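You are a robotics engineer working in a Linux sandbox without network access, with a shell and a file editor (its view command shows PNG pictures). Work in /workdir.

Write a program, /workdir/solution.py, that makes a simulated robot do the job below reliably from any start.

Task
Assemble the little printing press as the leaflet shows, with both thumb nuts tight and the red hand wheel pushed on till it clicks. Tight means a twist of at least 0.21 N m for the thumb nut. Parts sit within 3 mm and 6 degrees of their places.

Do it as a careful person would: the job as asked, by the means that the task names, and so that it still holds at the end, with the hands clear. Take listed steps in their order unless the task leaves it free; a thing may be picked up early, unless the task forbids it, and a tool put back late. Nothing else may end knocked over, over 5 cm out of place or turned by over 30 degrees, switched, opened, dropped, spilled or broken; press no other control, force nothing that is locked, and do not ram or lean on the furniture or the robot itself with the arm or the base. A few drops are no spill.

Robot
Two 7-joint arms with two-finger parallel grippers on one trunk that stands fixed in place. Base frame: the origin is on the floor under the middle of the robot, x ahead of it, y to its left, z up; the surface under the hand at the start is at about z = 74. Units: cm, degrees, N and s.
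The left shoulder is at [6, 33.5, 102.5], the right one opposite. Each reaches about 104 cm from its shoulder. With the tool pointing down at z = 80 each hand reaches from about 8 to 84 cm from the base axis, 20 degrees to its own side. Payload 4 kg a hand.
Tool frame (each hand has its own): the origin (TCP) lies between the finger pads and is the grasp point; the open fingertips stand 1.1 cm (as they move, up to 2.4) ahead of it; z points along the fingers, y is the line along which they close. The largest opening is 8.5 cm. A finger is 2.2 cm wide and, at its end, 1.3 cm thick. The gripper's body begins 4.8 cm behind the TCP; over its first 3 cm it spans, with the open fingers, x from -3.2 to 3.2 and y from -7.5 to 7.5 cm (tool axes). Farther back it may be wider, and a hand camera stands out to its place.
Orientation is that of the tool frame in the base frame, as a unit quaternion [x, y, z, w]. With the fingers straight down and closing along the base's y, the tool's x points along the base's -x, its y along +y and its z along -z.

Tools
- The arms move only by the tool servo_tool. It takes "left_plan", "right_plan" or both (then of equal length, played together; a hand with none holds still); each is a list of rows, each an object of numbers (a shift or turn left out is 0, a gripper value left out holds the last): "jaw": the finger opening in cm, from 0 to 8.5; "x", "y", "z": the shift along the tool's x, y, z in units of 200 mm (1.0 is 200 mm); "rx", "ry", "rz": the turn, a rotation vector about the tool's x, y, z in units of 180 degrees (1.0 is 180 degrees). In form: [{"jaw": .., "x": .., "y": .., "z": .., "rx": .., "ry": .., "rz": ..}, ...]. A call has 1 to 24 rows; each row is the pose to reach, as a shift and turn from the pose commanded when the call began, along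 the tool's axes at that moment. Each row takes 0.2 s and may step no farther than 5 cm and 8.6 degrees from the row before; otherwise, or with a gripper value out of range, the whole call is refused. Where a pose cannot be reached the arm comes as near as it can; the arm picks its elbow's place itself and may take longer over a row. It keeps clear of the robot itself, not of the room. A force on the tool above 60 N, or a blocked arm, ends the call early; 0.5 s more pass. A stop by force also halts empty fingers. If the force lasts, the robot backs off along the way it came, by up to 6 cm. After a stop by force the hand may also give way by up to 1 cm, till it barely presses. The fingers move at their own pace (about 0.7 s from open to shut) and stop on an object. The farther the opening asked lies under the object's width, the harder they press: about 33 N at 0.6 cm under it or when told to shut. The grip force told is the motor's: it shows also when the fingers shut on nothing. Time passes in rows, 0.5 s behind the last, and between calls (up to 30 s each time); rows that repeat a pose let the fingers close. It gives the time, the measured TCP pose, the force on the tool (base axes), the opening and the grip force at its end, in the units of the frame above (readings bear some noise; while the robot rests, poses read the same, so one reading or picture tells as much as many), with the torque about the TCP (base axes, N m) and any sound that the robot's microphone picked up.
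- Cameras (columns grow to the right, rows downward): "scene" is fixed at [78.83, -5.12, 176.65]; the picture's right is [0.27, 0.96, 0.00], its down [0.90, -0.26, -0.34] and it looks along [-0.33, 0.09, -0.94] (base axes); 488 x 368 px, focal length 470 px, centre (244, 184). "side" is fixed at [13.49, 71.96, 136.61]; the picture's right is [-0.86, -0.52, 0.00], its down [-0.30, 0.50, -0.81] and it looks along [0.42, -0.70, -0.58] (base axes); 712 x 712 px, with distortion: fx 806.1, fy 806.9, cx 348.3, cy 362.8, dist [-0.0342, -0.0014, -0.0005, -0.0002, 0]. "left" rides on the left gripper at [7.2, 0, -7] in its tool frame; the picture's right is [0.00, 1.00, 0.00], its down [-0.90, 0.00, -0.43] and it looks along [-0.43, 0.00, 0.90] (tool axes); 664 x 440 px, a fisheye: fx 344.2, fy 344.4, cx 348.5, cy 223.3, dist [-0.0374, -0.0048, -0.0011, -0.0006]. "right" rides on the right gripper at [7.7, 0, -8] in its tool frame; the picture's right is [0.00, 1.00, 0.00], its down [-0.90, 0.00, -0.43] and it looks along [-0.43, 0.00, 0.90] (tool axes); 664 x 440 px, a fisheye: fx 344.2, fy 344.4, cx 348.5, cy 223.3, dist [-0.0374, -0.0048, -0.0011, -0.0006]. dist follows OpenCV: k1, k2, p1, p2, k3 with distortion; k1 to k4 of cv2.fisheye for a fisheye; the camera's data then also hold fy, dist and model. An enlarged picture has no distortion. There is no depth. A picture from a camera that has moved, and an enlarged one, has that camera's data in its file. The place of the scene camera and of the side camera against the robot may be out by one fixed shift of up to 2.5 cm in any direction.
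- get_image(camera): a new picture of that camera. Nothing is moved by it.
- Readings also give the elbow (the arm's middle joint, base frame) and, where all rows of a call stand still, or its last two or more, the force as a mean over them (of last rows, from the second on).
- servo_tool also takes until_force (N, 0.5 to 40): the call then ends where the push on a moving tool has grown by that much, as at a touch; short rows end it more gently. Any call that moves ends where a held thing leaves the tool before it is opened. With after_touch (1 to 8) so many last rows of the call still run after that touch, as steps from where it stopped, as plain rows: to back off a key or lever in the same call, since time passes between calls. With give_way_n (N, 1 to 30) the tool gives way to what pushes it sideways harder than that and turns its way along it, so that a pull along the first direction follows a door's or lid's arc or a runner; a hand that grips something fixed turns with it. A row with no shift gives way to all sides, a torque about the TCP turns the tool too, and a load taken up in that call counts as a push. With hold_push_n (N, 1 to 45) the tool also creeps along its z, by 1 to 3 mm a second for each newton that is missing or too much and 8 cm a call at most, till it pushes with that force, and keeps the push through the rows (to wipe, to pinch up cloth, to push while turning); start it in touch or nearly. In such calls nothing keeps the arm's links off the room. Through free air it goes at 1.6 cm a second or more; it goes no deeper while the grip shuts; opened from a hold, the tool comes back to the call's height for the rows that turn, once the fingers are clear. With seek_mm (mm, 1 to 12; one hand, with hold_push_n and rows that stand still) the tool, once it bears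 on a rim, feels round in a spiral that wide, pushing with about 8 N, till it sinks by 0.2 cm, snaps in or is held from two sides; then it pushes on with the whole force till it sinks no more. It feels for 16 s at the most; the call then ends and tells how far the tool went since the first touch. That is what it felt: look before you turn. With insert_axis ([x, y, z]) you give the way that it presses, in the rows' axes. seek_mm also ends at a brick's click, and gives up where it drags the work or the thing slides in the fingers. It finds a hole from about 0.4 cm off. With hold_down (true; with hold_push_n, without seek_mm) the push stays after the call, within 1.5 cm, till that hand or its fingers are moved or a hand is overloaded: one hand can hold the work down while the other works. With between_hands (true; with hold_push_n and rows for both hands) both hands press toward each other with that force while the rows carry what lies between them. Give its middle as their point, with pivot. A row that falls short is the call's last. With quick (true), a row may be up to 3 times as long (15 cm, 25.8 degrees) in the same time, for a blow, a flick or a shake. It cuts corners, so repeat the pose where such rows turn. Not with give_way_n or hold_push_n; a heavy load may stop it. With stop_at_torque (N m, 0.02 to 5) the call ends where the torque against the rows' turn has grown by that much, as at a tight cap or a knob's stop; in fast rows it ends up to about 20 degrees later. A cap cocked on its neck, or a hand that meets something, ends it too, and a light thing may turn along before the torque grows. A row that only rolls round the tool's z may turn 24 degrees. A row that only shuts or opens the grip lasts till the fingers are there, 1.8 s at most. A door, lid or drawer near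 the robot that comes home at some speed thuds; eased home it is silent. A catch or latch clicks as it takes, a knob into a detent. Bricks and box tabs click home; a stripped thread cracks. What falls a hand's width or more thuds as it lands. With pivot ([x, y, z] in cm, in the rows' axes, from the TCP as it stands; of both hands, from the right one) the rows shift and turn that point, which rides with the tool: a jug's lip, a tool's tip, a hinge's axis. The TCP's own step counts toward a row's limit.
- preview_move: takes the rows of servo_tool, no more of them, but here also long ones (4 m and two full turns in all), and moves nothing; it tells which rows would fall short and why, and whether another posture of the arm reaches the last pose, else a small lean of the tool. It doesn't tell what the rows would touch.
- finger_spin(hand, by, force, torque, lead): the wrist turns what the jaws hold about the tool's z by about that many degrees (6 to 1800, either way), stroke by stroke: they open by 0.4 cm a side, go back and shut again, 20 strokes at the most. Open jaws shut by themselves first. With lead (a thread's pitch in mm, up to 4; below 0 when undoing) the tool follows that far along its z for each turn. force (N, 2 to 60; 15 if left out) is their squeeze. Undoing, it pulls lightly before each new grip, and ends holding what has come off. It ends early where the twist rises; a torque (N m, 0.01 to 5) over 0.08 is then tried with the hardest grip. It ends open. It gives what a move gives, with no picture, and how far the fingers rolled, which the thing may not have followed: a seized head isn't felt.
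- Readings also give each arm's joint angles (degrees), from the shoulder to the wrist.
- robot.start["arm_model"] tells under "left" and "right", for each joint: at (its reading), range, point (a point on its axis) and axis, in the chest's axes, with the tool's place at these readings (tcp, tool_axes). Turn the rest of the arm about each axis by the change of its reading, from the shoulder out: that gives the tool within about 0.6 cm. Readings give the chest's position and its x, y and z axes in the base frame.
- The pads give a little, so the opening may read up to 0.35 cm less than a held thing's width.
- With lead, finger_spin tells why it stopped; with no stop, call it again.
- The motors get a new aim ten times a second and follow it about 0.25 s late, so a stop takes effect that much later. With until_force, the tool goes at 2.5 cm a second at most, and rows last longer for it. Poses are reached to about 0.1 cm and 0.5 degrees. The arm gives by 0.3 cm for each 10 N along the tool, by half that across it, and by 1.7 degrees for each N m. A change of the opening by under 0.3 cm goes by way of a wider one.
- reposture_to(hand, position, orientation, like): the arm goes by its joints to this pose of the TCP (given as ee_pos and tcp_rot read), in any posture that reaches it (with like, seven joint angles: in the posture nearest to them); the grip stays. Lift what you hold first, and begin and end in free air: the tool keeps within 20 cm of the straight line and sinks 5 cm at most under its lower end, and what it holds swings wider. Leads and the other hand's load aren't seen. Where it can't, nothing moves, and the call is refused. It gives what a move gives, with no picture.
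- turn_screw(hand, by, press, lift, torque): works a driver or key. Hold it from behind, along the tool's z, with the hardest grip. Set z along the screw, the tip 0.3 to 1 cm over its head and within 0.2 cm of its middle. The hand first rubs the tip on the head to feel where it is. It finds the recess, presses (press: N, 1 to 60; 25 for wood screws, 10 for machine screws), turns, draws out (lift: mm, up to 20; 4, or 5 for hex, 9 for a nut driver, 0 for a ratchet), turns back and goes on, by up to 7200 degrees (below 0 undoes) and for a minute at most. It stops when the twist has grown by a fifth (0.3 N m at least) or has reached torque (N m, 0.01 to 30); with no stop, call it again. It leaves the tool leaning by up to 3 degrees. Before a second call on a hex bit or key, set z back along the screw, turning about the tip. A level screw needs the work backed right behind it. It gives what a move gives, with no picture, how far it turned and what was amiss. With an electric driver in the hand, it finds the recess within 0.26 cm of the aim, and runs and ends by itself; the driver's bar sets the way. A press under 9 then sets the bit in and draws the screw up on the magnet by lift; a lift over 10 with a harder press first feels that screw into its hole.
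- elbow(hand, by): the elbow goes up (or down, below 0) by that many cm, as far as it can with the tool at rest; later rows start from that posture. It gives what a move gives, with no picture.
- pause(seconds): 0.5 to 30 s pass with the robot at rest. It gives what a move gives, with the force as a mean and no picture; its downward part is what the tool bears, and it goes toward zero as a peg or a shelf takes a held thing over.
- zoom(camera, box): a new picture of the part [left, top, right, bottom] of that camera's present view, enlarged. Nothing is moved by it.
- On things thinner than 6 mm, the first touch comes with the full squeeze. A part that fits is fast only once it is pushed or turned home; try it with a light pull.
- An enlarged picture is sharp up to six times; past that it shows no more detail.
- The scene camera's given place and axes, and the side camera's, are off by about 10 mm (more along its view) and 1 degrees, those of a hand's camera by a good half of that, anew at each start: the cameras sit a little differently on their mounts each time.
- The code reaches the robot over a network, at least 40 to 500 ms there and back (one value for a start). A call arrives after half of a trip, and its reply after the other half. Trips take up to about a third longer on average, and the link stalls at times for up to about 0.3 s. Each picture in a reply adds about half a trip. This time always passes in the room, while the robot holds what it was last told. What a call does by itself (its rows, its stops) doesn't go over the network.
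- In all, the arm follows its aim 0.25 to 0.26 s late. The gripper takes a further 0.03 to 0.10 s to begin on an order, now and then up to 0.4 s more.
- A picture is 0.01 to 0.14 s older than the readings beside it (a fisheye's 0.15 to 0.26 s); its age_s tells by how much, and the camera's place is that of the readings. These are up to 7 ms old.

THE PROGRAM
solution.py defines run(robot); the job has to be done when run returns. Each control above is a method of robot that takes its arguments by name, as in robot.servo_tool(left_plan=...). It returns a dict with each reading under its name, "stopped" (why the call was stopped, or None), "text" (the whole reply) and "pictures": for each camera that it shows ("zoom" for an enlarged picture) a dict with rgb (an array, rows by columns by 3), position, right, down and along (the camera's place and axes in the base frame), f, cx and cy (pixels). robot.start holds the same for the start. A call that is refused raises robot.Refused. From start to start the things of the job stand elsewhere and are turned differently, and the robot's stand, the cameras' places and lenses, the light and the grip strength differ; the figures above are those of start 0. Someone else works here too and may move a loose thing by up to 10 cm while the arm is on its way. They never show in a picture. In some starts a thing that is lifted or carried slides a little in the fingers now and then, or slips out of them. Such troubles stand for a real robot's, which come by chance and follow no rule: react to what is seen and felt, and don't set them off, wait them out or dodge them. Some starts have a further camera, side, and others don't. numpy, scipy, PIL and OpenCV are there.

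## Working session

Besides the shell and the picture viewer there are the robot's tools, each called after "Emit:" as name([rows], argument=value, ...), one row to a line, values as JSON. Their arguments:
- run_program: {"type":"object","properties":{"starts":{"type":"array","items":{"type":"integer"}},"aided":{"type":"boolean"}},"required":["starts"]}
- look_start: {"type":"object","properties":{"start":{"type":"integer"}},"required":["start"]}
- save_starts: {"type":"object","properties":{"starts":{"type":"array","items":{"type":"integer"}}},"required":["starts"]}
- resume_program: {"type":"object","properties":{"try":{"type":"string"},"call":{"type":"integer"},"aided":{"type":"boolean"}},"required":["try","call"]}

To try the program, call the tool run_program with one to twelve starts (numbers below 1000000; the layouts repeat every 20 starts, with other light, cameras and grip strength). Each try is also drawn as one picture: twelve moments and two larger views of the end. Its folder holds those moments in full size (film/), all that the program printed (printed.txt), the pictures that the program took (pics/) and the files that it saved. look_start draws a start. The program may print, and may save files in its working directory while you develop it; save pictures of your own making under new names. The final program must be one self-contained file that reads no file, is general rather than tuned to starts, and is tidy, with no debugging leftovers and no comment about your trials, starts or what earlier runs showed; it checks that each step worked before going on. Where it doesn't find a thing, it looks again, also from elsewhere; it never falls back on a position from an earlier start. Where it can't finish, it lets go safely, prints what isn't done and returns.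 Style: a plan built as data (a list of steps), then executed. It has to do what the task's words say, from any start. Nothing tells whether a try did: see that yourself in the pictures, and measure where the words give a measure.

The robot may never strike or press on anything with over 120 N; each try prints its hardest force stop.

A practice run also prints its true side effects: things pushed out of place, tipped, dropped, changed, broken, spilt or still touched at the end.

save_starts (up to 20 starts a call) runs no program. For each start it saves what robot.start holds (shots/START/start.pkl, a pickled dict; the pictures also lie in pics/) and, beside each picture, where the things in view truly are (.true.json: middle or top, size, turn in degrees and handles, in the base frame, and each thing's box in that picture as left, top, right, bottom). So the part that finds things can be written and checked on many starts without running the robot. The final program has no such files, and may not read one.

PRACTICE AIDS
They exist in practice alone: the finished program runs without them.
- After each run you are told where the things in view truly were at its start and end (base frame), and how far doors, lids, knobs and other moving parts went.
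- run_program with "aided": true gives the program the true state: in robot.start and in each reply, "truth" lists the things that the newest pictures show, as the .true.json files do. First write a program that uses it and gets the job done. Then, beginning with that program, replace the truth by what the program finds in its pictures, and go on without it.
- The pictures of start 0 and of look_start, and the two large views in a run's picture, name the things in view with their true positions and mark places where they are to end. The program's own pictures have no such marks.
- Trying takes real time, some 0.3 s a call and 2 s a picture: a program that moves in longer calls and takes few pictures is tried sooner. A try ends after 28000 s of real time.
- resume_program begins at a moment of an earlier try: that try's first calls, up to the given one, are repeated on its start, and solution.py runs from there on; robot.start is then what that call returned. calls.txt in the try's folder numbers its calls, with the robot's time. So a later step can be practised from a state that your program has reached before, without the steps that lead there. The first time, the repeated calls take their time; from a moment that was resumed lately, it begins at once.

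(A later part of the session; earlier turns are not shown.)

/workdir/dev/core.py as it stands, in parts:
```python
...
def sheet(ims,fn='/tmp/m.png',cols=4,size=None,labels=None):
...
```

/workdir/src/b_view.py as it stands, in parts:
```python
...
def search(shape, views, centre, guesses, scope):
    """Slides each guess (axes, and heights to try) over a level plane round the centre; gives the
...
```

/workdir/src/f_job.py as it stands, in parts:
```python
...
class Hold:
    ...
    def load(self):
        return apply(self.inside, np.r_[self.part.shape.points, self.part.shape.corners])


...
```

```bash
cd /workdir; for d in runs/012_start* runs/011_start* runs/010_start*; do echo "== $d"; grep -E 'SETBACK|STEP' $d/notes.txt | awk '/STEP/{s=$0; next} {print substr(s,index(s,"STEP")+5,22) " | " $0}' | sed -e 's/the commanded pose.*\[\[/[[/' -e 's/SETBACK//' -e 's/the \(left\|right\) arm was stopped: //' | cut -c1-170 | uniq -f7 ; done 2>/dev/null | head -120
```

```text
== runs/012_start140
set the top plate on t | #303 672s  stopped in row 5 (right hand): the held thing left the tool; [[63.61 -26.81 90.43]]
set the top plate on t | #317 699s  the top plate has moved [[63.39 -26.69 80.75]]
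== runs/012_start141
slide the far bearing  | #211 389s  the bearing has moved [[40.64 12.54 82.05]]
== runs/012_start142
set the fern block in  | #167 333s  stopped in row 5 (left hand): the force on the tool changed by as much as was asked; [[50.94 6.86 81.48]]
slide the near bearing | #319 624s  there is no way to grasp the bearing [[23.7 -21.03 86.38]]
slide the near bearing | #328 640s  there is no way to grasp the bearing [[34.6 -23.55 87.28]]
slide the near bearing | #336 654s  there is no way to grasp the bearing [[30.07 -14.36 86.06]]
slide the near bearing | #344 668s  there is no way to grasp the bearing [[34.76 -23.73 87.14]]
slide the near bearing | #360 697s  the bearing has moved [[31.53 -25.29 81.31]]
slide the near bearing | #406 839s  there is no way to grasp the bearing [[23.97 -21.56 86.29]]
slide the near bearing | #415 854s  there is no way to grasp the bearing [[34.69 -23.57 87.44]]
slide the near bearing | #465 950s  stopped in row 11 (right hand): the held thing left the tool; [[36.16 -4.22 91.36]]
slide the near bearing | #507 1098s  stopped in row 1 (right hand): the held thing left the tool; [[36.35 -17.3 86.03]]
== runs/012_start143
set the top plate on t | #340 641s  stopped in row 5 (right hand): the held thing left the tool; [[49.06 -26.22 90.3]]
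== runs/012_start145
== runs/012_start146
set the fern block in  | #171 317s  stopped in row 5 (left hand): the held thing left the tool; [[33.86 25.84 90.29]]
== runs/012_start148
slide the near bearing | #390 845s  the bearing cannot be seated as it is held [[41.61 41.91 80.93]]
screw the near thumb n | #613 1442s  the thumb nut is out of reach [[38.94 4.72 90.75]]
screw the near thumb n | #622 1451s  the thumb nut is out of reach [[43.82 8.06 97.02]]
screw the near thumb n | #631 1470s  the thumb nut is out of reach [[32.58 12.65 97.6]]
screw the near thumb n | #639 1480s  the thumb nut is out of reach [[43.79 7.95 97.49]]
screw the near thumb n | #647 1489s  the thumb nut is out of reach [[32.57 12.65 97.62]]
screw the near thumb n | #655 1499s  the thumb nut is out of reach [[43.83 7.89 97.6]]
screw the near thumb n | #663 1509s  the thumb nut is out of reach [[32.55 12.58 97.64]]
screw the near thumb n | #671 1520s  the thumb nut is out of reach [[43.75 8.11 97.54]]
screw the near thumb n | #679 1530s  the thumb nut is out of reach [[32.64 12.59 97.51]]
== runs/012_start149
== runs/012_start150
lay the bed on the ste | #131 242s  stopped in row 5 (left hand): the held thing left the tool; [[62.45 32.5 91.21]]
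set the fern block in  | #220 379s  the fern block cannot be seated as it is held [[46.05 41.26 80.65]]
set the fern block in  | #249 428s  stopped in row 24 (left hand): the held thing left the tool; [[43.44 13.37 91.2]]
set the fern block in  | #258 436s  there is no way to grasp the fern block [[33.5 9.93 90.68]]
set the fern block in  | #267 448s  there is no way to grasp the fern block [[34.51 19.54 84.64]]
set the fern block in  | #278 484s  there is no way to grasp the fern block [[38.43 3.08 87.21]]
set the fern block in  | #289 501s  there is no way to grasp the fern block [[41.4 12.08 88.72]]
set the fern block in  | #300 515s  there is no way to grasp the fern block [[33.93 9.68 85.03]]
set the fern block in  | #313 531s  there is no way to grasp the fern block [[30.41 9.98 83.41]]
set the fern block in  | #325 546s  there is no way to grasp the fern block [[33.61 17.52 83.07]]
== runs/012_start151
lay the steel roller i | #80 178s  the steel roller caught on its way in [[45.17 5.04 87.71]]
set the fern block in  | #165 321s  stopped in row 15 (left hand): the held thing left the tool; [[45.97 5.82 91.18]]
set the fern block in  | #174 329s  there is no way to grasp the fern block [[38.64 -3.45 91.92]]
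set the fern block in  | #183 343s  there is no way to grasp the fern block [[48.73 2.23 90.29]]
set the fern block in  | #192 355s  there is no way to grasp the fern block [[54.69 -9.33 83.34]]
set the fern block in  | #203 369s  there is no way to grasp the fern block [[51.73 2.26 87.72]]
set the fern block in  | #213 382s  there is no way to grasp the fern block [[49.32 0.39 88.29]]
set the fern block in  | #223 394s  there is no way to grasp the fern block [[51.65 2.48 87.73]]
set the fern block in  | #235 409s  there is no way to grasp the fern block [[51.78 2.44 87.57]]
set the fern block in  | #245 421s  there is no way to grasp the fern block [[48.99 0.45 88.47]]
set the fern block in  | #255 433s  there is no way to grasp the fern block [[51.61 2.26 87.49]]
== runs/012_start152
== runs/012_start154
set the top plate on t | #296 508s  stopped in row 6 (right hand): the held thing left the tool; [[64.38 -12.31 79.68]]
== runs/011_start120
slide the near bearing | #287 681s  stopped in row 15 (right hand): the held thing left the tool; the commanded pose is now the measured one
screw the near thumb n | #639 1358s  the thumb nut does not come tight
screw the near thumb n | #657 1410s  stopped in row 3 (left hand): the force on the tool changed by as much as was asked; the commanded pose now lies on the row's line, a
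screw the near thumb n | #660 1414s  stopped in row 2 (left hand): the held thing left the tool; the commanded pose is now the measured one
screw the near thumb n | #797 1857s  the thumb nut is not to be seen
screw the near thumb n | #912 2282s  the thumb nut is not to be seen
screw the near thumb n | #1031 2713s  the thumb nut is not to be seen
screw the near thumb n | #1148 3139s  the thumb nut is not to be seen
screw the near thumb n | #1263 3559s  the thumb nut is not to be seen
== runs/011_start124
screw the far thumb nu | #506 924s  the thumb nut does not come tight
screw the far thumb nu | #525 975s  stopped in row 3 (left hand): the force on the tool changed by as much as was asked; the commanded pose now lies on the row's line, as
screw the far thumb nu | #527 978s  stopped in row 1 (left hand): the held thing left the tool; the commanded pose is now the measured one
screw the far thumb nu | #580 1104s  the thumb nut caught on its way in
screw the far thumb nu | #595 1151s  the thumb nut caught on its way in
screw the far thumb nu | #645 1246s  the thumb nut caught on its way in
screw the far thumb nu | #664 1297s  the thumb nut caught on its way in
== runs/011_start127
slide the near bearing | #305 626s  stopped in row 5 (right hand): the force on the tool changed by as much as was asked; the commanded pose now lies on the row's line, a
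slide the near bearing | #327 689s  stopped in row 6 (right hand): the force on the tool changed by as much as was asked; the commanded pose now lies on the row's line, a
== runs/011_start129
screw the far thumb nu | #360 804s  the fingers did not close on the thumb nut
screw the far thumb nu | #506 1064s  the thumb nut does not come tight
screw the far thumb nu | #527 1114s  stopped in row 3 (left hand): the force on the tool changed by as much as was asked; the commanded pose now lies on the row's line, a
screw the far thumb nu | #530 1118s  stopped in row 2 (left hand): the held thing left the tool; the commanded pose is now the measured one
screw the far thumb nu | #570 1208s  the press frame is not where it was
screw the far thumb nu | #573 1212s  the press frame is not where it was
screw the far thumb nu | #603 1266s  the press frame is not where it was
== runs/010_start100
== runs/010_start101
== runs/010_start102
== runs/010_start103
== runs/010_start104
== runs/010_start105
== runs/010_start106
== runs/010_start107
== runs/010_start108
== runs/010_start109
== runs/010_start112
== runs/010_start116
```

```bash
cd /workdir; for s in 150 151; do echo == $s; grep -v -E 'calibrat|outlook|parked' runs/012_start$s/notes.txt | sed -n '/set the fern/,$p' | cut -c1-200 | head -24; done; echo == 148;  sed -n '/near thumb/,$p' runs/012_start148/notes.txt | cut -c1-200 | head -24; echo == 140; sed -n '/set the fern/,/rubber/p' runs/012_start140/notes.txt | cut -c1-200
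```

```text
== 150
#199 347s STEP set the fern block in the bed
#207 356s examined fern block [45.59 41.08 75.94] [45.98 41.11 75.34] 78.95 1.49 0.75 [-28.1 19.5 -16.8 121.8 2.4 36.6 55.5]
#207 356s grasps 86 [1.62 1.62 27.62 27.62 28.12 28.12 28.24 28.24] [3 3 5 5 12 12 3 3]
#207 356s grasp left [46.04 41.12 77.69] -11.05 1.49 3.6 True
#214 371s again [0.01 -0 0.01] 0.94
#217 376s shut [-0.05 0.05 -0.06] 3.57 [0 0 -1]
#220 379s in hand [-0.01 0.02 2.41] moved [-0.06 0.02 0.01] [-0.87 -0.08 -0.13] 0.9 3.57
#220 379s SETBACK the fern block cannot be seated as it is held [[46.05 41.26 80.65]]
#225 392s laid [41.09 37.23 75.34] [-0.01 0.16 -0]
#236 402s examined fern block [41.09 37.23 75.34] [41.03 37.26 75.28] 79.04 1.03 0.72 [-21.8 53.3 -49.1 81.7 35.7 80.6 158.8]
#236 402s grasps 70 [0.59 0.59 2.59 2.59 25.59 25.59 27.07 27.07] [1 1 3 3 1 1 1 1]
#236 402s grasp left [41 37.24 77.63] -10.96 1.03 3.6 True
#241 411s again [-0.01 -0.03 0.08] 0.82
#244 417s shut [-0.06 0.07 -0.06] 3.62 [-0.8 0.4 -0.4]
#247 420s in hand [-0.01 0.02 2.45] moved [-0.07 0.02 0.04] [-0.48 0.76 -0.22] 0.9 3.62
#249 428s SETBACK the left arm was stopped: stopped in row 24 (left hand): the held thing left the tool; the commanded pose is now the measured one [[43.44 13.37 91.2]]
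#258 436s examined fern block [43.38 13.34 80.89] [41.3 12.58 74.89] -89.97 0.16 0.6 [38.7 10.3 -10.7 128.9 24.9 28.7 -55.5]
#258 436s SETBACK there is no way to grasp the fern block [[33.5 9.93 90.68]]
#267 448s examined fern block [41.3 12.58 74.89] [42.91 12.5 77.3] -94.78 83.09 0.64 [22.4 19.7 -6.3 128.4 8.9 30.8 -66.8]
#267 448s SETBACK there is no way to grasp the fern block [[34.51 19.54 84.64]]
#278 484s examined fern block [42.91 12.5 77.3] [43.68 11.59 76.6] 33.79 88.5 0.78 [62.8 29.1 11.7 107.1 17 43.5 -96.2]
#278 484s SETBACK there is no way to grasp the fern block [[38.43 3.08 87.21]]
#289 501s examined fern block [43.68 11.59 76.6] [45.26 12.43 75.05] 0.06 0.91 0.77 [25.9 25 -6 107.1 3.3 47.8 -64.9]
#289 501s SETBACK there is no way to grasp the fern block [[41.4 12.08 88.72]]
== 151
#143 288s STEP set the fern block in the bed
#152 297s examined fern block [49.25 30.8 75.95] [49.12 31.05 75.3] -127.44 1.98 0.73 [20.4 23.2 13.6 112.4 -6.7 40.1 -3.4]
#152 297s grasps 90 [0.16 0.16 1.66 1.66 25.16 25.16 25.66 25.66] [0 0 1 1 0 0 1 1]
#152 297s grasp left [49.14 31.12 77.65] 142.56 1.98 3.6 True
#157 307s again [0.01 0.02 0.08] 0.82
#160 312s shut [0.09 -0.03 -0.02] 3.61 [-0.6 0 0.2]
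#163 316s in hand [-0.15 0 2.39] moved [-0.06 0 0.02] [1.39 0.6 -0.07] 0.88 3.61
#165 321s SETBACK the left arm was stopped: stopped in row 15 (left hand): the held thing left the tool; the commanded pose is now the measured one [[45.97 5.82 91.18]]
#174 329s examined fern block [46.05 5.85 80.9] [47.57 4.52 77.39] 171.57 86.87 0.97 [74 38.7 28.9 81.7 -1.7 70.4 -112.6]
#174 329s SETBACK there is no way to grasp the fern block [[38.64 -3.45 91.92]]
#183 343s examined fern block [47.57 4.52 77.39] [49.24 3.02 74.24] -90.07 2.33 1 [48.4 37.5 21 82.3 -13.3 62.9 -88.9]
#183 343s SETBACK there is no way to grasp the fern block [[48.73 2.23 90.29]]
#192 355s examined fern block [49.24 3.02 74.24] [47.96 2.57 75.06] 90.61 7.05 0.62 [57.2 63.7 26.9 44.6 -7.2 80 -105.4]
#192 355s SETBACK there is no way to grasp the fern block [[54.69 -9.33 83.34]]
#203 369s examined fern block [47.96 2.57 75.06] [47.96 2.66 75.5] 89.55 14.97 0.78 [36.4 41.3 14.3 79.9 -21.8 61.8 -78.4]
#203 369s SETBACK there is no way to grasp the fern block [[51.73 2.26 87.72]]
#213 382s examined fern block [47.96 2.66 75.5] [47.98 2.81 75.09] 89.79 6.77 0.83 [48.5 40.7 20.4 80.1 -14.7 62.2 -89]
#213 382s SETBACK there is no way to grasp the fern block [[49.32 0.39 88.29]]
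#223 394s examined fern block [47.98 2.81 75.09] [47.99 2.66 75.13] 90.52 6.81 0.75 [36.5 40.9 14.4 80.7 -21.7 61 -78]
#223 394s SETBACK there is no way to grasp the fern block [[51.65 2.48 87.73]]
#235 409s examined fern block [47.99 2.66 75.13] [47.97 2.64 75.42] 89.84 13.5 0.77 [36.3 41.4 13.9 80 -21 61.4 -78.7]
#235 409s SETBACK there is no way to grasp the fern block [[51.78 2.44 87.57]]
#245 421s examined fern block [47.97 2.64 75.42] [47.98 2.69 74.98] 89.85 4.74 0.81 [48.8 39.9 20.1 81.3 -13.9 61.2 -89.7]
#245 421s SETBACK there is no way to grasp the fern block [[48.99 0.45 88.47]]
== 148
#544 1286s STEP screw the near thumb nut tight
#554 1298s examined thumb nut [27.35 33.6 75.9] [27.29 33.51 75.18] 165.17 38.42 0.9 [47.4 17.6 4.9 130.4 16.5 45.1 -145]
#554 1298s grasps 263 [9.68 9.68 41.96 41.96 42.82 42.82 44.28 44.28] [1 1 6 6 6 6 15 15]
#554 1298s grasp left [27.88 33.36 77.46] 165 15 3 False
#561 1329s again [0 -0 0] 0.86
#564 1334s shut [0.03 -0.1 -0.09] 2.86 [-1.3 0.8 2.2]
#567 1337s in hand [-0.03 0.03 2.46] moved [-0.02 0.03 0.01] [0.06 -0.54 0.03] 0.94 2.86
#571 1348s laid [34.09 33.08 75.76] [-0.02 -0.01 -0.03]
#582 1360s examined thumb nut [34.09 33.08 75.76] [34.01 33.15 75.72] -10.27 38.03 0.89 [-20.1 10 -13.1 133.1 0.9 38 111.7]
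#582 1360s grasps 465 [4.17 4.17 4.94 4.94 5.44 5.44 5.76 5.76] [0 0 1 1 0 0 0 0]
#582 1360s grasp left [34.13 33.3 77.76] -12.18 8.62 2.9 True
#591 1402s again [0 -0 0.01] 0.87
#594 1407s shut [0.03 -0.02 0.01] 2.86 [-0.2 0.4 -0.2]
#597 1410s in hand [-0.22 0.01 2.01] moved [-0.01 0.01 -0.02] [0.13 1.3 -0.07] 0.98 2.86
#603 1429s in hand [-0.54 0.01 2.33] moved [-0.32 0 0.33] [0.12 -1.8 -0.07] 0.79 2.86
#603 1429s refit [0.02 -0.01 0] 0.21 0.93
#609 1436s entry [0.01 0.03 -0.04] 0.64 [163.2 -82 86.2 87.1 37.8 85.9 79.9]
#611 1440s fed 4 0.3 [-0.01 0.03 0.3] [-0.9 1.1 0] None
#613 1442s SETBACK the thumb nut is out of reach [[38.94 4.72 90.75]]
#622 1451s examined thumb nut [35.98 3.04 86.61] [35.98 3.03 87.12] -89.5 1.47 0.62 [153.6 -52.4 90.1 97.9 41.6 71.2 38.2]
#622 1451s SETBACK the thumb nut is out of reach [[43.82 8.06 97.02]]
#631 1470s examined thumb nut [35.98 3.03 87.12] [35.98 3.03 87.1] 0.91 1.55 0.8 [138.2 -45.5 76.7 118 35.8 64.2 31.2]
#631 1470s SETBACK the thumb nut is out of reach [[32.58 12.65 97.6]]
#639 1480s examined thumb nut [35.98 3.03 87.1] [35.97 3.03 87.11] -179.06 0.69 0.8 [153.6 -51.8 89.8 97.5 41.4 71.5 38]
== 140
#123 279s STEP set the fern block in the bed
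#131 291s examined fern block [40.74 5.39 75.93] [40.92 5.7 75.24] 177.37 0.34 0.78 [43.6 28.6 -6.4 103.9 9.7 44.9 -56]
#131 291s grasps 20 [1.03 1.03 25.03 25.03 27.65 27.65 36.77 36.77] [0 0 0 0 0 0 0 0]
#131 291s grasp left [40.91 5.7 77.55] 177.37 0.34 4 True
#135 302s again [-0.01 0.01 0.09] 0.91
#138 309s shut [-0.03 0.11 0.02] 3.99 [-0.4 -0.1 0.6]
#141 313s in hand [-0.06 -0.02 2.3] moved [-0.09 -0.02 0.02] [0.18 0.83 -0.09] 0.85 3.99
#146 327s in hand [-0.23 -0.03 2.52] moved [-0.17 -0.01 0.22] [0.39 -2.39 0.16] 0.85 3.99
#146 327s refit [-0.03 0.03 -0] -0.02 0.77
#151 334s entry [0.05 -0.04 -0.01] 0.33 [19.6 59 -48.3 68.3 41.3 71.2 113.4]
#152 338s fed 4 0.15 [0.02 -0.03 0.15] [0.2 0.4 1.5] None
#156 342s confirm fern block [-0.1 -0.01 -0.01] 0.69 0.7
#158 353s parked left [33.97 48.03 112.03] [-26.2 0.3 2.2 92.6 0 87 28.4]
#158 353s STEP lay the rubber roller in the upper slots
```

```bash
cd /workdir; ls runs/012_start151/pics | sed -n '1,200p' | tr '\n' ' ' | cut -c1-1500; echo; ls runs/012_start151/film; grep -n -E 'zoom|get_image' runs/012_start151/calls.txt | sed -n '44,56p' | cut -c1-120
```

```text
000_left.json 000_left.png 000_right.json 000_right.png 000_scene.json 000_scene.png 000_side.json 000_side.png 009_left.json 009_left.png 013_left.json 013_left.png 019_right.json 019_right.png 023_right.json 023_right.png 027_zoom.json 027_zoom.png 031_zoom.json 031_zoom.png 034_zoom.json 034_zoom.png 038_zoom.json 038_zoom.png 045_zoom.json 045_zoom.png 048_zoom.json 048_zoom.png 052_zoom.json 052_zoom.png 056_zoom.json 056_zoom.png 060_zoom.json 060_zoom.png 061_left.json 061_left.png 064_zoom.json 064_zoom.png 065_left.json 065_left.png 072_zoom.json 072_zoom.png 080_zoom.json 080_zoom.png 086_zoom.json 086_zoom.png 107_zoom.json 107_zoom.png 123_zoom.json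 123_zoom.png 129_zoom.json 129_zoom.png 130_left.json 130_left.png 133_zoom.json 133_zoom.png 134_left.json 134_left.png 143_zoom.json 143_zoom.png 150_zoom.json 150_zoom.png 155_zoom.json 155_zoom.png 169_zoom.json 169_zoom.png 176_zoom.json 176_zoom.png 177_left.json 177_left.png 181_zoom.json 181_zoom.png 182_left.json 182_left.png 187_zoom.json 187_zoom.png 194_zoom.json 194_zoom.png 200_zoom.json 200_zoom.png 201_left.json 201_left.png 204_zoom.json 204_zoom.png 205_left.json 205_left.png 210_zoom.json 210_zoom.png 211_left.json 211_left.png 214_zoom.json 214_zoom.png 215_left.json 215_left.png 220_zoom.json 220_zoom.png 221_left.json 221_left.png 224_zoom.json 224_zoom.png 225_left.json 225_left.png 229_zoom.json 229_zoom.png 230_left.json 230_left.png 236_zoom.json 236_zoom.png 237_left.json 237_left.png 242_zoo

00_0s.png
01_33s.png
02_52s.png
03_78s.png
04_106s.png
05_133s.png
06_173s.png
07_220s.png
08_266s.png
09_329s.png
10_388s.png
11_447s.png
187:187 351.4 s zoom
188:188 351.6 s get_image
191:191 354.7 s zoom
192:192 355.0 s get_image
196:196 361.8 s zoom
197:197 362.1 s get_image
202:202 368.7 s zoom
203:203 369.1 s get_image
208:208 377.8 s zoom
209:209 378.1 s get_image
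212:212 381.8 s zoom
213:213 382.1 s get_image
217:217 389.3 s zoom
```

```bash
cd /workdir; cat > /tmp/mm.py <<'E'
import sys,cv2,numpy as np,os
exec(open('/workdir/dev/core.py').read())
fs=sys.argv[3:]
sheet([cv2.imread(f) for f in fs],cols=int(sys.argv[1]),size=int(sys.argv[2]),labels=[f[-22:] for f in fs])
E
ls runs/012_start150/pics | grep png | tail -12 | tr '\n' ' '; P=runs/012_start151/pics; Q=runs/012_start150/pics; python /tmp/mm.py 3 520 $P/201_left.png $P/205_left.png $P/211_left.png $(ls $Q/*left.png | tail -9 | head -3)
```

```text
336_left.png 341_zoom.png 342_left.png 348_zoom.png 349_left.png 355_zoom.png 356_left.png 362_zoom.png 363_left.png 367_zoom.png 368_left.png 373_scene.png 
```

View /tmp/m.png

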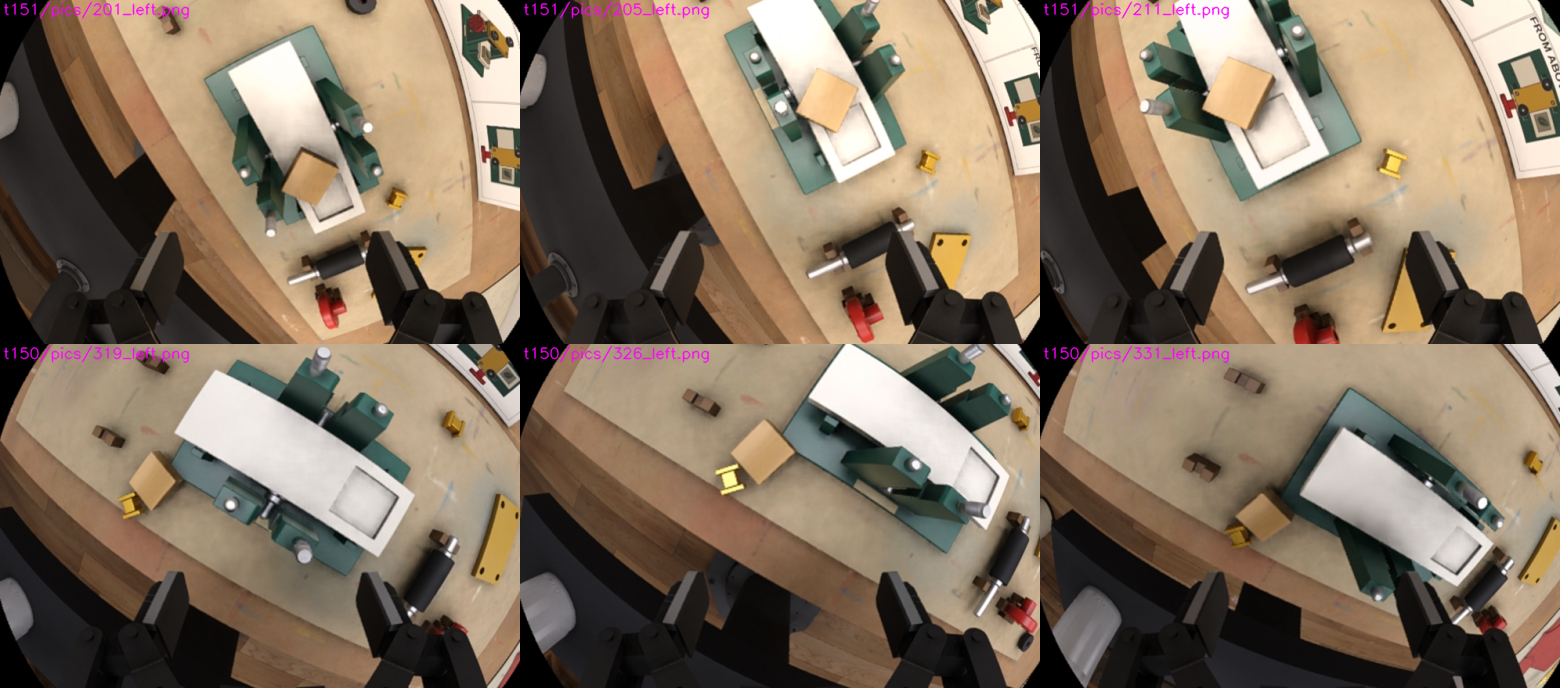

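```bash
cd /workdir; python /tmp/mm.py 4 400 runs/012_start*/pics/[1-9]*_scene.png; python - <<'E'
import json,glob
for f in sorted(glob.glob('/workdir/shots/*/pics/000_scene.json'))[:20]:
    d=json.load(open(f)); print(f.split('/')[3],{k:([round(x,2) for x in v] if isinstance(v,list) else v) for k,v in d.items() if k in('position','along','f','model','dist','width','height')})
E
python -c "import mujoco" ; python -c "
import cv2;print(cv2.imread('/workdir/runs/012_start151/pics/200_zoom.png').shape)"
```

```text
0 {'position': [78.83, -5.12, 176.65], 'along': [-0.33, 0.09, -0.94], 'f': 469.6}
1 {'position': [12.74, 11.14, 175.18], 'along': [0.21, -0.16, -0.96], 'f': 386.3}
10 {'position': [13.41, -16.09, 171.67], 'along': [0.29, 0.26, -0.92], 'f': 437.0}
11 {'position': [8.92, -3.69, 170.44], 'along': [0.4, 0.13, -0.91], 'f': 450.1}
12 {'position': [74.23, -11.2, 208.14], 'along': [-0.25, 0.12, -0.96], 'f': 505.5}
13 {'position': [61.69, -14.87, 208.49], 'along': [-0.13, 0.07, -0.99], 'f': 505.5}
14 {'position': [55.52, 5.14, 182.97], 'along': [-0.1, 0.01, -1.0], 'f': 431.6}
15 {'position': [67.69, 29.27, 173.67], 'along': [-0.17, -0.26, -0.95], 'f': 481.5}
16 {'position': [14.52, 13.33, 173.03], 'along': [0.33, 0.02, -0.95], 'f': 505.5}
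17 {'position': [7.05, 10.19, 177.77], 'along': [0.35, -0.13, -0.93], 'f': 446.4}
18 {'position': [74.01, 17.63, 174.65], 'along': [-0.28, -0.1, -0.96], 'f': 414.5}
19 {'position': [4.5, -20.97, 172.56], 'along': [0.32, 0.25, -0.92], 'f': 465.1}
2 {'position': [1.61, -9.59, 208.18], 'along': [0.32, 0.09, -0.94], 'f': 505.5}
3 {'position': [13.58, 9.35, 173.44], 'along': [0.31, -0.07, -0.95], 'f': 485.0}
4 {'position': [-5.45, -24.66, 209.95], 'along': [0.34, 0.21, -0.92], 'f': 505.5}
5 {'position': [31.66, 3.14, 180.62], 'along': [0.2, 0.07, -0.98], 'f': 482.7}
6 {'position': [18.14, 17.94, 173.44], 'along': [0.24, -0.15, -0.96], 'f': 442.3}
7 {'position': [14.35, -7.22, 177.74], 'along': [0.21, 0.1, -0.97], 'f': 505.5}
8 {'position': [12.77, 11.14, 170.9], 'along': [0.3, 0.01, -0.96], 'f': 505.5}
9 {'position': [14.3, 1.5, 172.58], 'along': [0.36, 0.03, -0.93], 'f': 505.5}
(664, 664, 3)
```

View /tmp/m.png

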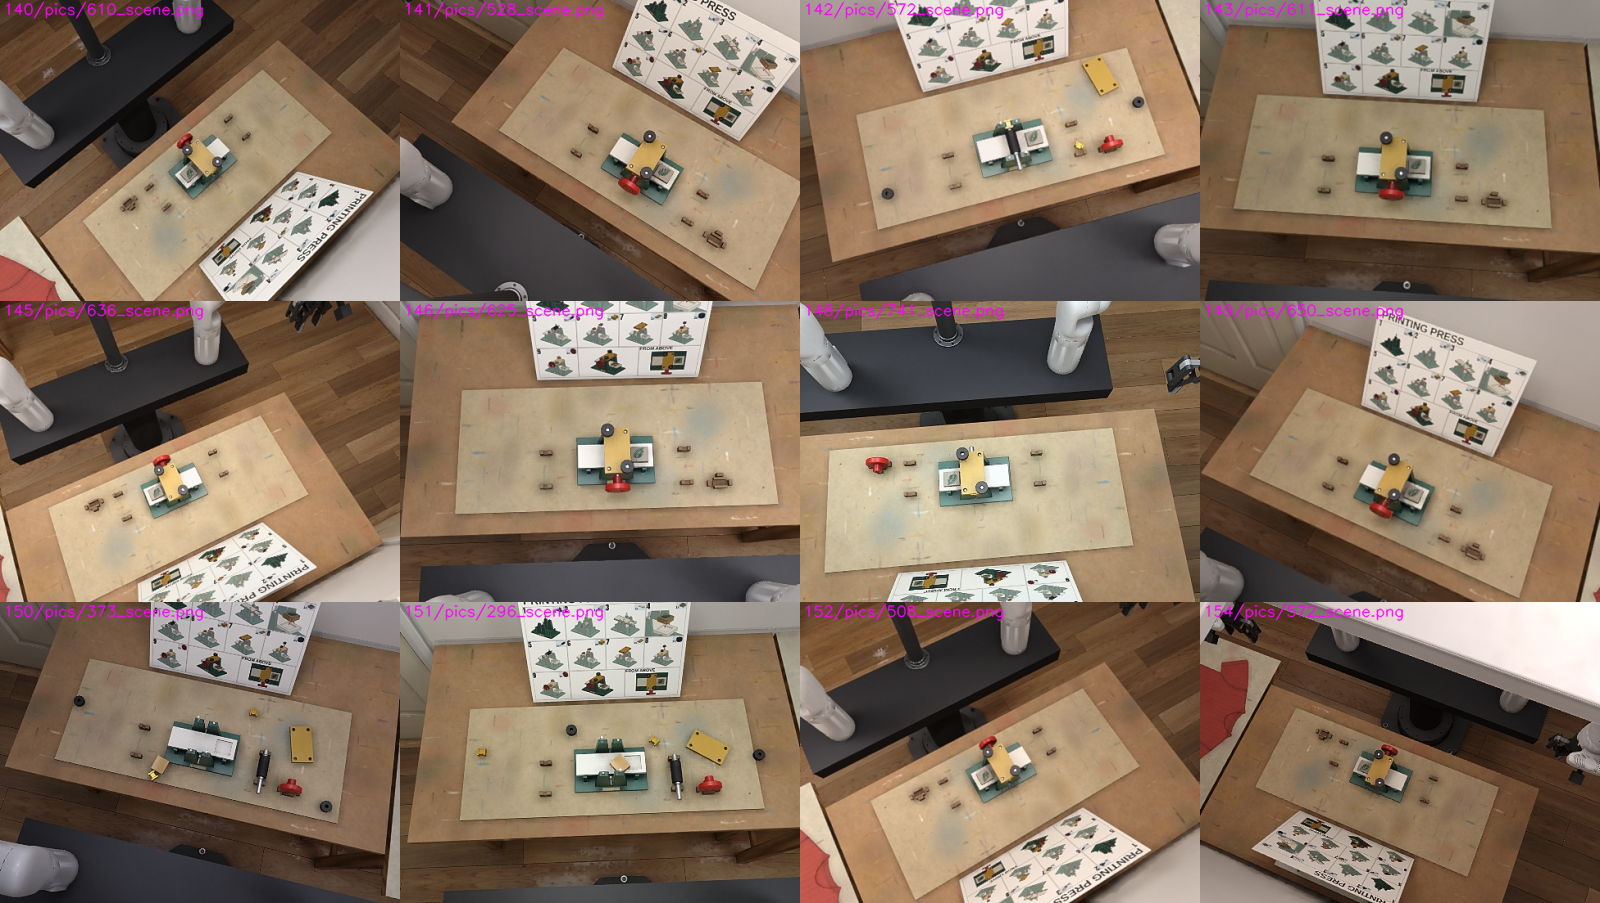

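```bash
cd /workdir; cat > dev/stats.py <<'E'
import sys,glob,re,collections
fed=collections.defaultdict(list); conf=collections.defaultdict(list); other=[]
for f in sorted(glob.glob(f'/workdir/runs/{sys.argv[1]}_start*/notes.txt')):
    s=f.split('start')[1].split('/')[0]; step=None
    for l in open(f):
        w=l.split()
        if w[2]=='STEP': step=' '.join(w[5:7]); fed[step].append('|')
        if w[2]=='fed': fed[step].append(w[4] if w[3]=='4' else f'({w[3]}){w[4]}')
        if w[2]=='confirm':
            m=re.search(r'\[(.*?)\] (\S+) (\S+)',l); v=[float(x) for x in m[1].split()]
            conf[step].append(f'{max(map(abs,v)):.2f}/{float(m[2]):.0f}/{m[3]}')
        if w[2]=='twists': other.append(s+':'+str(len(l.split('[')[1].split()))+'/'+l.split('[')[1].split(']')[0].split()[-1])
for k in fed: print(k,'FED',' '.join(fed[k])); print('     CONF',' '.join(conf[k]))
print('twists',' '.join(other))
E
python dev/stats.py 012; grep -E 'spun|twists' runs/012_start140/notes.txt | cut -c1-260; grep -n "" runs/012_start140/calls.txt | sed -n '156p'; ls runs/012_start140/pics | grep zoom.png | sed -n '20,26p' | tr '\n' ' '; sed -n '/steel/,/bed on/p' runs/012_start151/notes.txt | cut -c1-200 | sed -n '6,30p'
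```

```text
#406 945s spun [54.44 2.01 89.03] 830 [-0.2 0 -0.1] [50.7 48.7 32.6 66.1 -25.9 71.9 -159.1] None None
#407 1018s spun [54.4 1.95 88.75] 900 [-0.4 0.6 -0.3] [50.7 48.8 32.8 66.4 -26.2 71.6 -159.3] None None
#408 1070s spun [54.4 1.97 88.58] 463 [0.6 0.1 -0.5] [37 46.6 3.5 65.6 -3.6 67.9 -49.1] the twist at the wrist rose to the torque asked for None
#412 1076s twists [0.34 0.4] 3 []
#492 1324s spun [45.97 -1.98 89.07] 780 [-1.9 -0.7 -0.4] [12.3 50.7 -57.2 81.1 43.7 71.3 166.4] None None
#493 1396s spun [46.03 -1.93 88.88] 900 [0 0.4 0.3] [12 50.9 -56.7 80.7 42.5 71 167.5] None None
#494 1450s spun [46 -1.99 88.75] 490 [-0.3 0.1 0.6] [21.7 42.9 -34.4 81.6 25.2 63 86.3] the twist at the wrist rose to the torque asked for None
#498 1456s twists [0.49 0.29] 2.97 []
156:156 342.9 s zoom
151_zoom.png 157_zoom.png 161_zoom.png 167_zoom.png 173_zoom.png 179_zoom.png 190_zoom.png #61 115s shut [0.11 0.01 0.12] 2.78 [0.2 1 1.2]
#64 118s in hand [-0.08 0.01 1.44] moved [0.03 0.01 -0.01] [0 0.39 0.05] 0.84 2.78
#69 125s in hand [-0.06 0.02 1.42] moved [0.01 0 -0.02] [-0 0.19 -0.01] 0.84 2.78
#69 125s refit [-0.08 0.02 0] 0 0.77
#72 128s entry [0 0.01 -0.01] 0.25 [10.9 40.3 -40.5 94.1 30.9 56.6 117.9]
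#75 141s fed 4 0.4 [0 0.05 0.4] [0.3 -0.3 -2] None
#76 143s fed 8 0.33 [0.03 -0.04 0.33] [-0.7 0.6 -2.7] None
#77 160s t: 160.4
left_ee_pos: [45.26, 5.0, 79.03]
left_tcp_rot: [0.009, 1.0, 0.0, 0.012]
left_ft_force: [-7.4, -0.9, 4.7]
left_mean force: [-1.03, -0.51, 4.71]
left_torque: [-0.04, 0.05, 0.52]
left_finger_gap: 2.77
left_grip_force: 32.6
left_joint angles: [14.1, 46.9, -35.0, 98.6, 37.3, 45.5, 113.7]
left_elbow: [35.52, 26.45, 131.52]
right_ee_pos: [33.96, -47.97, 112.04]
right_tcp_rot: [1.0, 0.0, 0.0, 0.002]
right_ft_force: [-0.5, 0.1, -0.7]
right_mean force: [0.02, -0.01, 0.03]
right_torque: [-0.03, -0.01, 0.03]
right_finger_gap: 8.53
right_grip_force: 0.1
right_joint angles: [-23.5, 0.3, 4.8, 92.6, 0.1, 87.0, 28.2]Traceback (most recent call last):
  File "/workdir/dev/stats.py", line 7, in <module>
    if w[2]=='STEP': step=' '.join(w[5:7]); fed[step].append('|')
       ~^^^
IndexError: list index out of range
```

```bash
cd /workdir; sed -i "s/        w=l.split()/        w=l.split()\n        if l[0]!='#': continue/" dev/stats.py; python dev/stats.py 012;  grep '^#' runs/012_start151/notes.txt | sed -n '/#77 /,/bed on/p' | cut -c1-150; python /tmp/mm.py 3 520 runs/012_start140/pics/{173,179}_zoom.png runs/012_start151/pics/086_zoom.png; grep -c zoom runs/012_start140/calls.txt; grep zoom runs/012_start140/calls.txt | head -26 | awk '{printf $1" "}'; ls runs/012_start140/pics | grep zoom.png | head -26 | tr '\n' ' '
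```

```text
steel roller FED | 0.13 | 0.05 | 0.14 | 0.07 | 0.04 | 0.11 | 0.1 | 0.07 | 0.09 | 0.4 (8)0.33 (0)0.26 (8)0.25 (0)0.25 1.62 (8)0.03 | 0.08 | 0.1
     CONF 0.12/1/0.85 0.05/1/0.81 0.07/1/0.87 0.03/1/0.82 0.11/0/0.82 0.06/1/0.83 0.06/1/0.83 0.09/1/0.76 0.02/1/0.85 0.03/1/0.87 0.04/1/0.86 0.11/1/0.86
bed on FED | -0.01 | -0.01 | -0.06 | -0.01 | -0.03 | -0.01 | -0.02 | 0 | -0.06 | -0.01 | -0.04 | -0.05
     CONF 0.09/0/0.94 0.05/0/0.95 0.07/0/0.96 0.06/0/0.92 0.07/0/0.95 0.02/0/0.96 0.06/0/0.94 0.07/0/0.96 0.07/0/0.97 0.07/0/0.95 0.02/0/0.93 0.06/0/0.96
fern block FED | 0.15 | -0.08 | -0.03 | -0.05 | 0.32 (8)-0.1 | -0.03 | -0.09 | -0.06 | | | -0.08 | -0.01
     CONF 0.10/1/0.7 0.05/2/0.92 0.04/1/0.95 0.08/0/0.92 0.07/0/0.94 0.18/2/0.94 0.03/1/0.96 0.06/0/0.95 0.08/1/0.95 0.02/1/0.95
rubber roller FED | 0 | 0.02 | -0.06 | 0.01 | 0.04 | 0.14 | 0.01 | 0.17 | 1.29 (8)-0.11 | 0.15
     CONF 0.01/1/0.88 0.01/0/0.82 0.09/0/0.84 0.03/0/0.89 0.07/0/0.89 0.01/0/0.87 0.01/1/0.87 0.02/1/0.83 0.05/1/0.77 0.03/0/0.84
far bearing FED | -0.07 | -0.06 | -0.09 | -0.02 | 0.01 | -0.13 | -0 | 0.05 | -0.06 | -0.06
     CONF 0.04/1/0.89 0.04/1/0.89 0.04/1/0.91 0.03/0/0.9 0.02/0/0.88 0.01/1/0.89 0.01/1/0.87 0.06/0/0.86 0.03/0/0.92 0.01/1/0.85
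near bearing FED | 0.18 | 0.01 | | -0.01 | -0.07 | -0.04 | -0.04 | -0.03 | -0.07 | -0.02
     CONF 0.04/0/0.95 0.02/1/0.86 0.03/0/0.81 0.03/1/0.89 0.04/1/0.88 0.03/2/0.79 0.04/1/0.87 0.06/1/0.89 0.03/1/0.88
top plate FED | 0.01 | 0.95 (8)0.01 | -0.04 | 0.1 | 0.05 | 0.06 | 0.08 | -0.01 | 0.04
     CONF 0.03/0/0.95 0.02/0/0.92 0.03/0/0.98 0.02/0/0.91 0.03/0/0.97 0.03/0/0.95 0.05/0/0.93 0.03/0/0.97 0.02/0/0.95
far thumb FED | 0.74 | 0.67 | 0.69 | 0.79 | 1.41 (8)1.41 (0)0.67 | 0.75 | 0.87 | 0.67 | 0.74
     CONF 0.12/1/0.89 0.03/1/0.85 0.03/1/0.85 0.04/1/0.86 0.09/1/0.85 0.03/1/0.87 0.13/0/0.79 0.04/1/0.86 0.03/1/0.85
near thumb FED | 0.68 | 0.73 | 0.74 | 0.72 | 0.7 | 0.3 | 0.77 | 0.67 | 1.49 (8)0.74
     CONF 0.05/1/0.89 0.06/1/0.87 0.05/1/0.88 0.04/1/0.86 0.05/2/0.85 0.04/2/0.88 0.04/0/0.83 0.05/1/0.83
hand wheel FED | 0.09 | 0.06 | 0.09 | 0.21 | 0.04 | 1.73 (8)0.05 | 0.02 | 0.07
     CONF 0.12/0/0.99 0.14/0/0.97 0.13/0/0.99 0.21/1/0.95 0.02/1/0.97 0.03/0/0.92 0.11/0/0.97 0.12/0/0.98
twists 140:3/0.4 140:3/0.29 141:3/0.29 141:3/0.41 143:12/0.41 143:5/0.52 145:16/0.35 145:17/0.28 145:17/0.4 145:17/0.38 145:17/0.49 146:17/0.15 146:5/0.29 146:3/0.29 148:17/0.16 148:3/0.28 149:17/0.23 149:17/0.34 149:17/0.33 149:17/0.33 149:17/0.27 149:17/0.39 152:4/0.47 152:3/0.4 154:3/0.32 154:3/0.34
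#77 160s t: 160.4
#77 160s fed 0 0.26 [-0 0 0.26] [-7.4 -0.9 4.7] None
#78 162s fed 8 0.25 [0.02 0.01 0.25] [-0.8 0.1 -0.6] None
#79 173s t: 173.4
#79 173s fed 0 0.25 [-0 0 0.25] [-0.2 -0.4 -1.9] None
#80 178s SETBACK the steel roller caught on its way in [[45.17 5.04 87.71]]
#85 184s in hand [-0.01 0.02 1.68] moved [0.05 -0 0.27] [-0.01 -0.45 -0.46] 0.72 2.77
#85 184s refit [0.03 -0.01 0] -0.03 0.78
#91 192s entry [-0.05 -0.09 -0.01] 0.17 [10.6 40.5 -41.2 93.5 30.9 57.6 118.5]
#93 202s fed 4 1.62 [-0 -0.03 1.62] [0 1.3 -3.4] None
#95 208s fed 8 0.03 [0.03 -0.01 0.03] [-0.9 0.2 -1.4] None
#99 211s confirm steel roller [0.03 -0.01 0.01] 0.94 0.87
#101 220s parked left [33.99 47.97 112.05] [-28.9 0.5 -0.4 92.4 -0.1 87.2 28.4]
#101 220s STEP lay the bed on the steel roller
81
22 25 28 31 37 40 43 46 49 53 60 66 71 83 88 92 99 105 111 121 126 130 135 141 146 156 030_zoom.png 034_zoom.png 038_zoom.png 042_zoom.png 050_zoom.png 053_zoom.png 058_zoom.png 062_zoom.png 066_zoom.png 071_zoom.png 079_zoom.png 086_zoom.png 093_zoom.png 107_zoom.png 113_zoom.png 118_zoom.png 126_zoom.png 133_zoom.png 140_zoom.png 151_zoom.png 157_zoom.png 161_zoom.png 167_zoom.png 173_zoom.png 179_zoom.png 190_zoom.png 
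```

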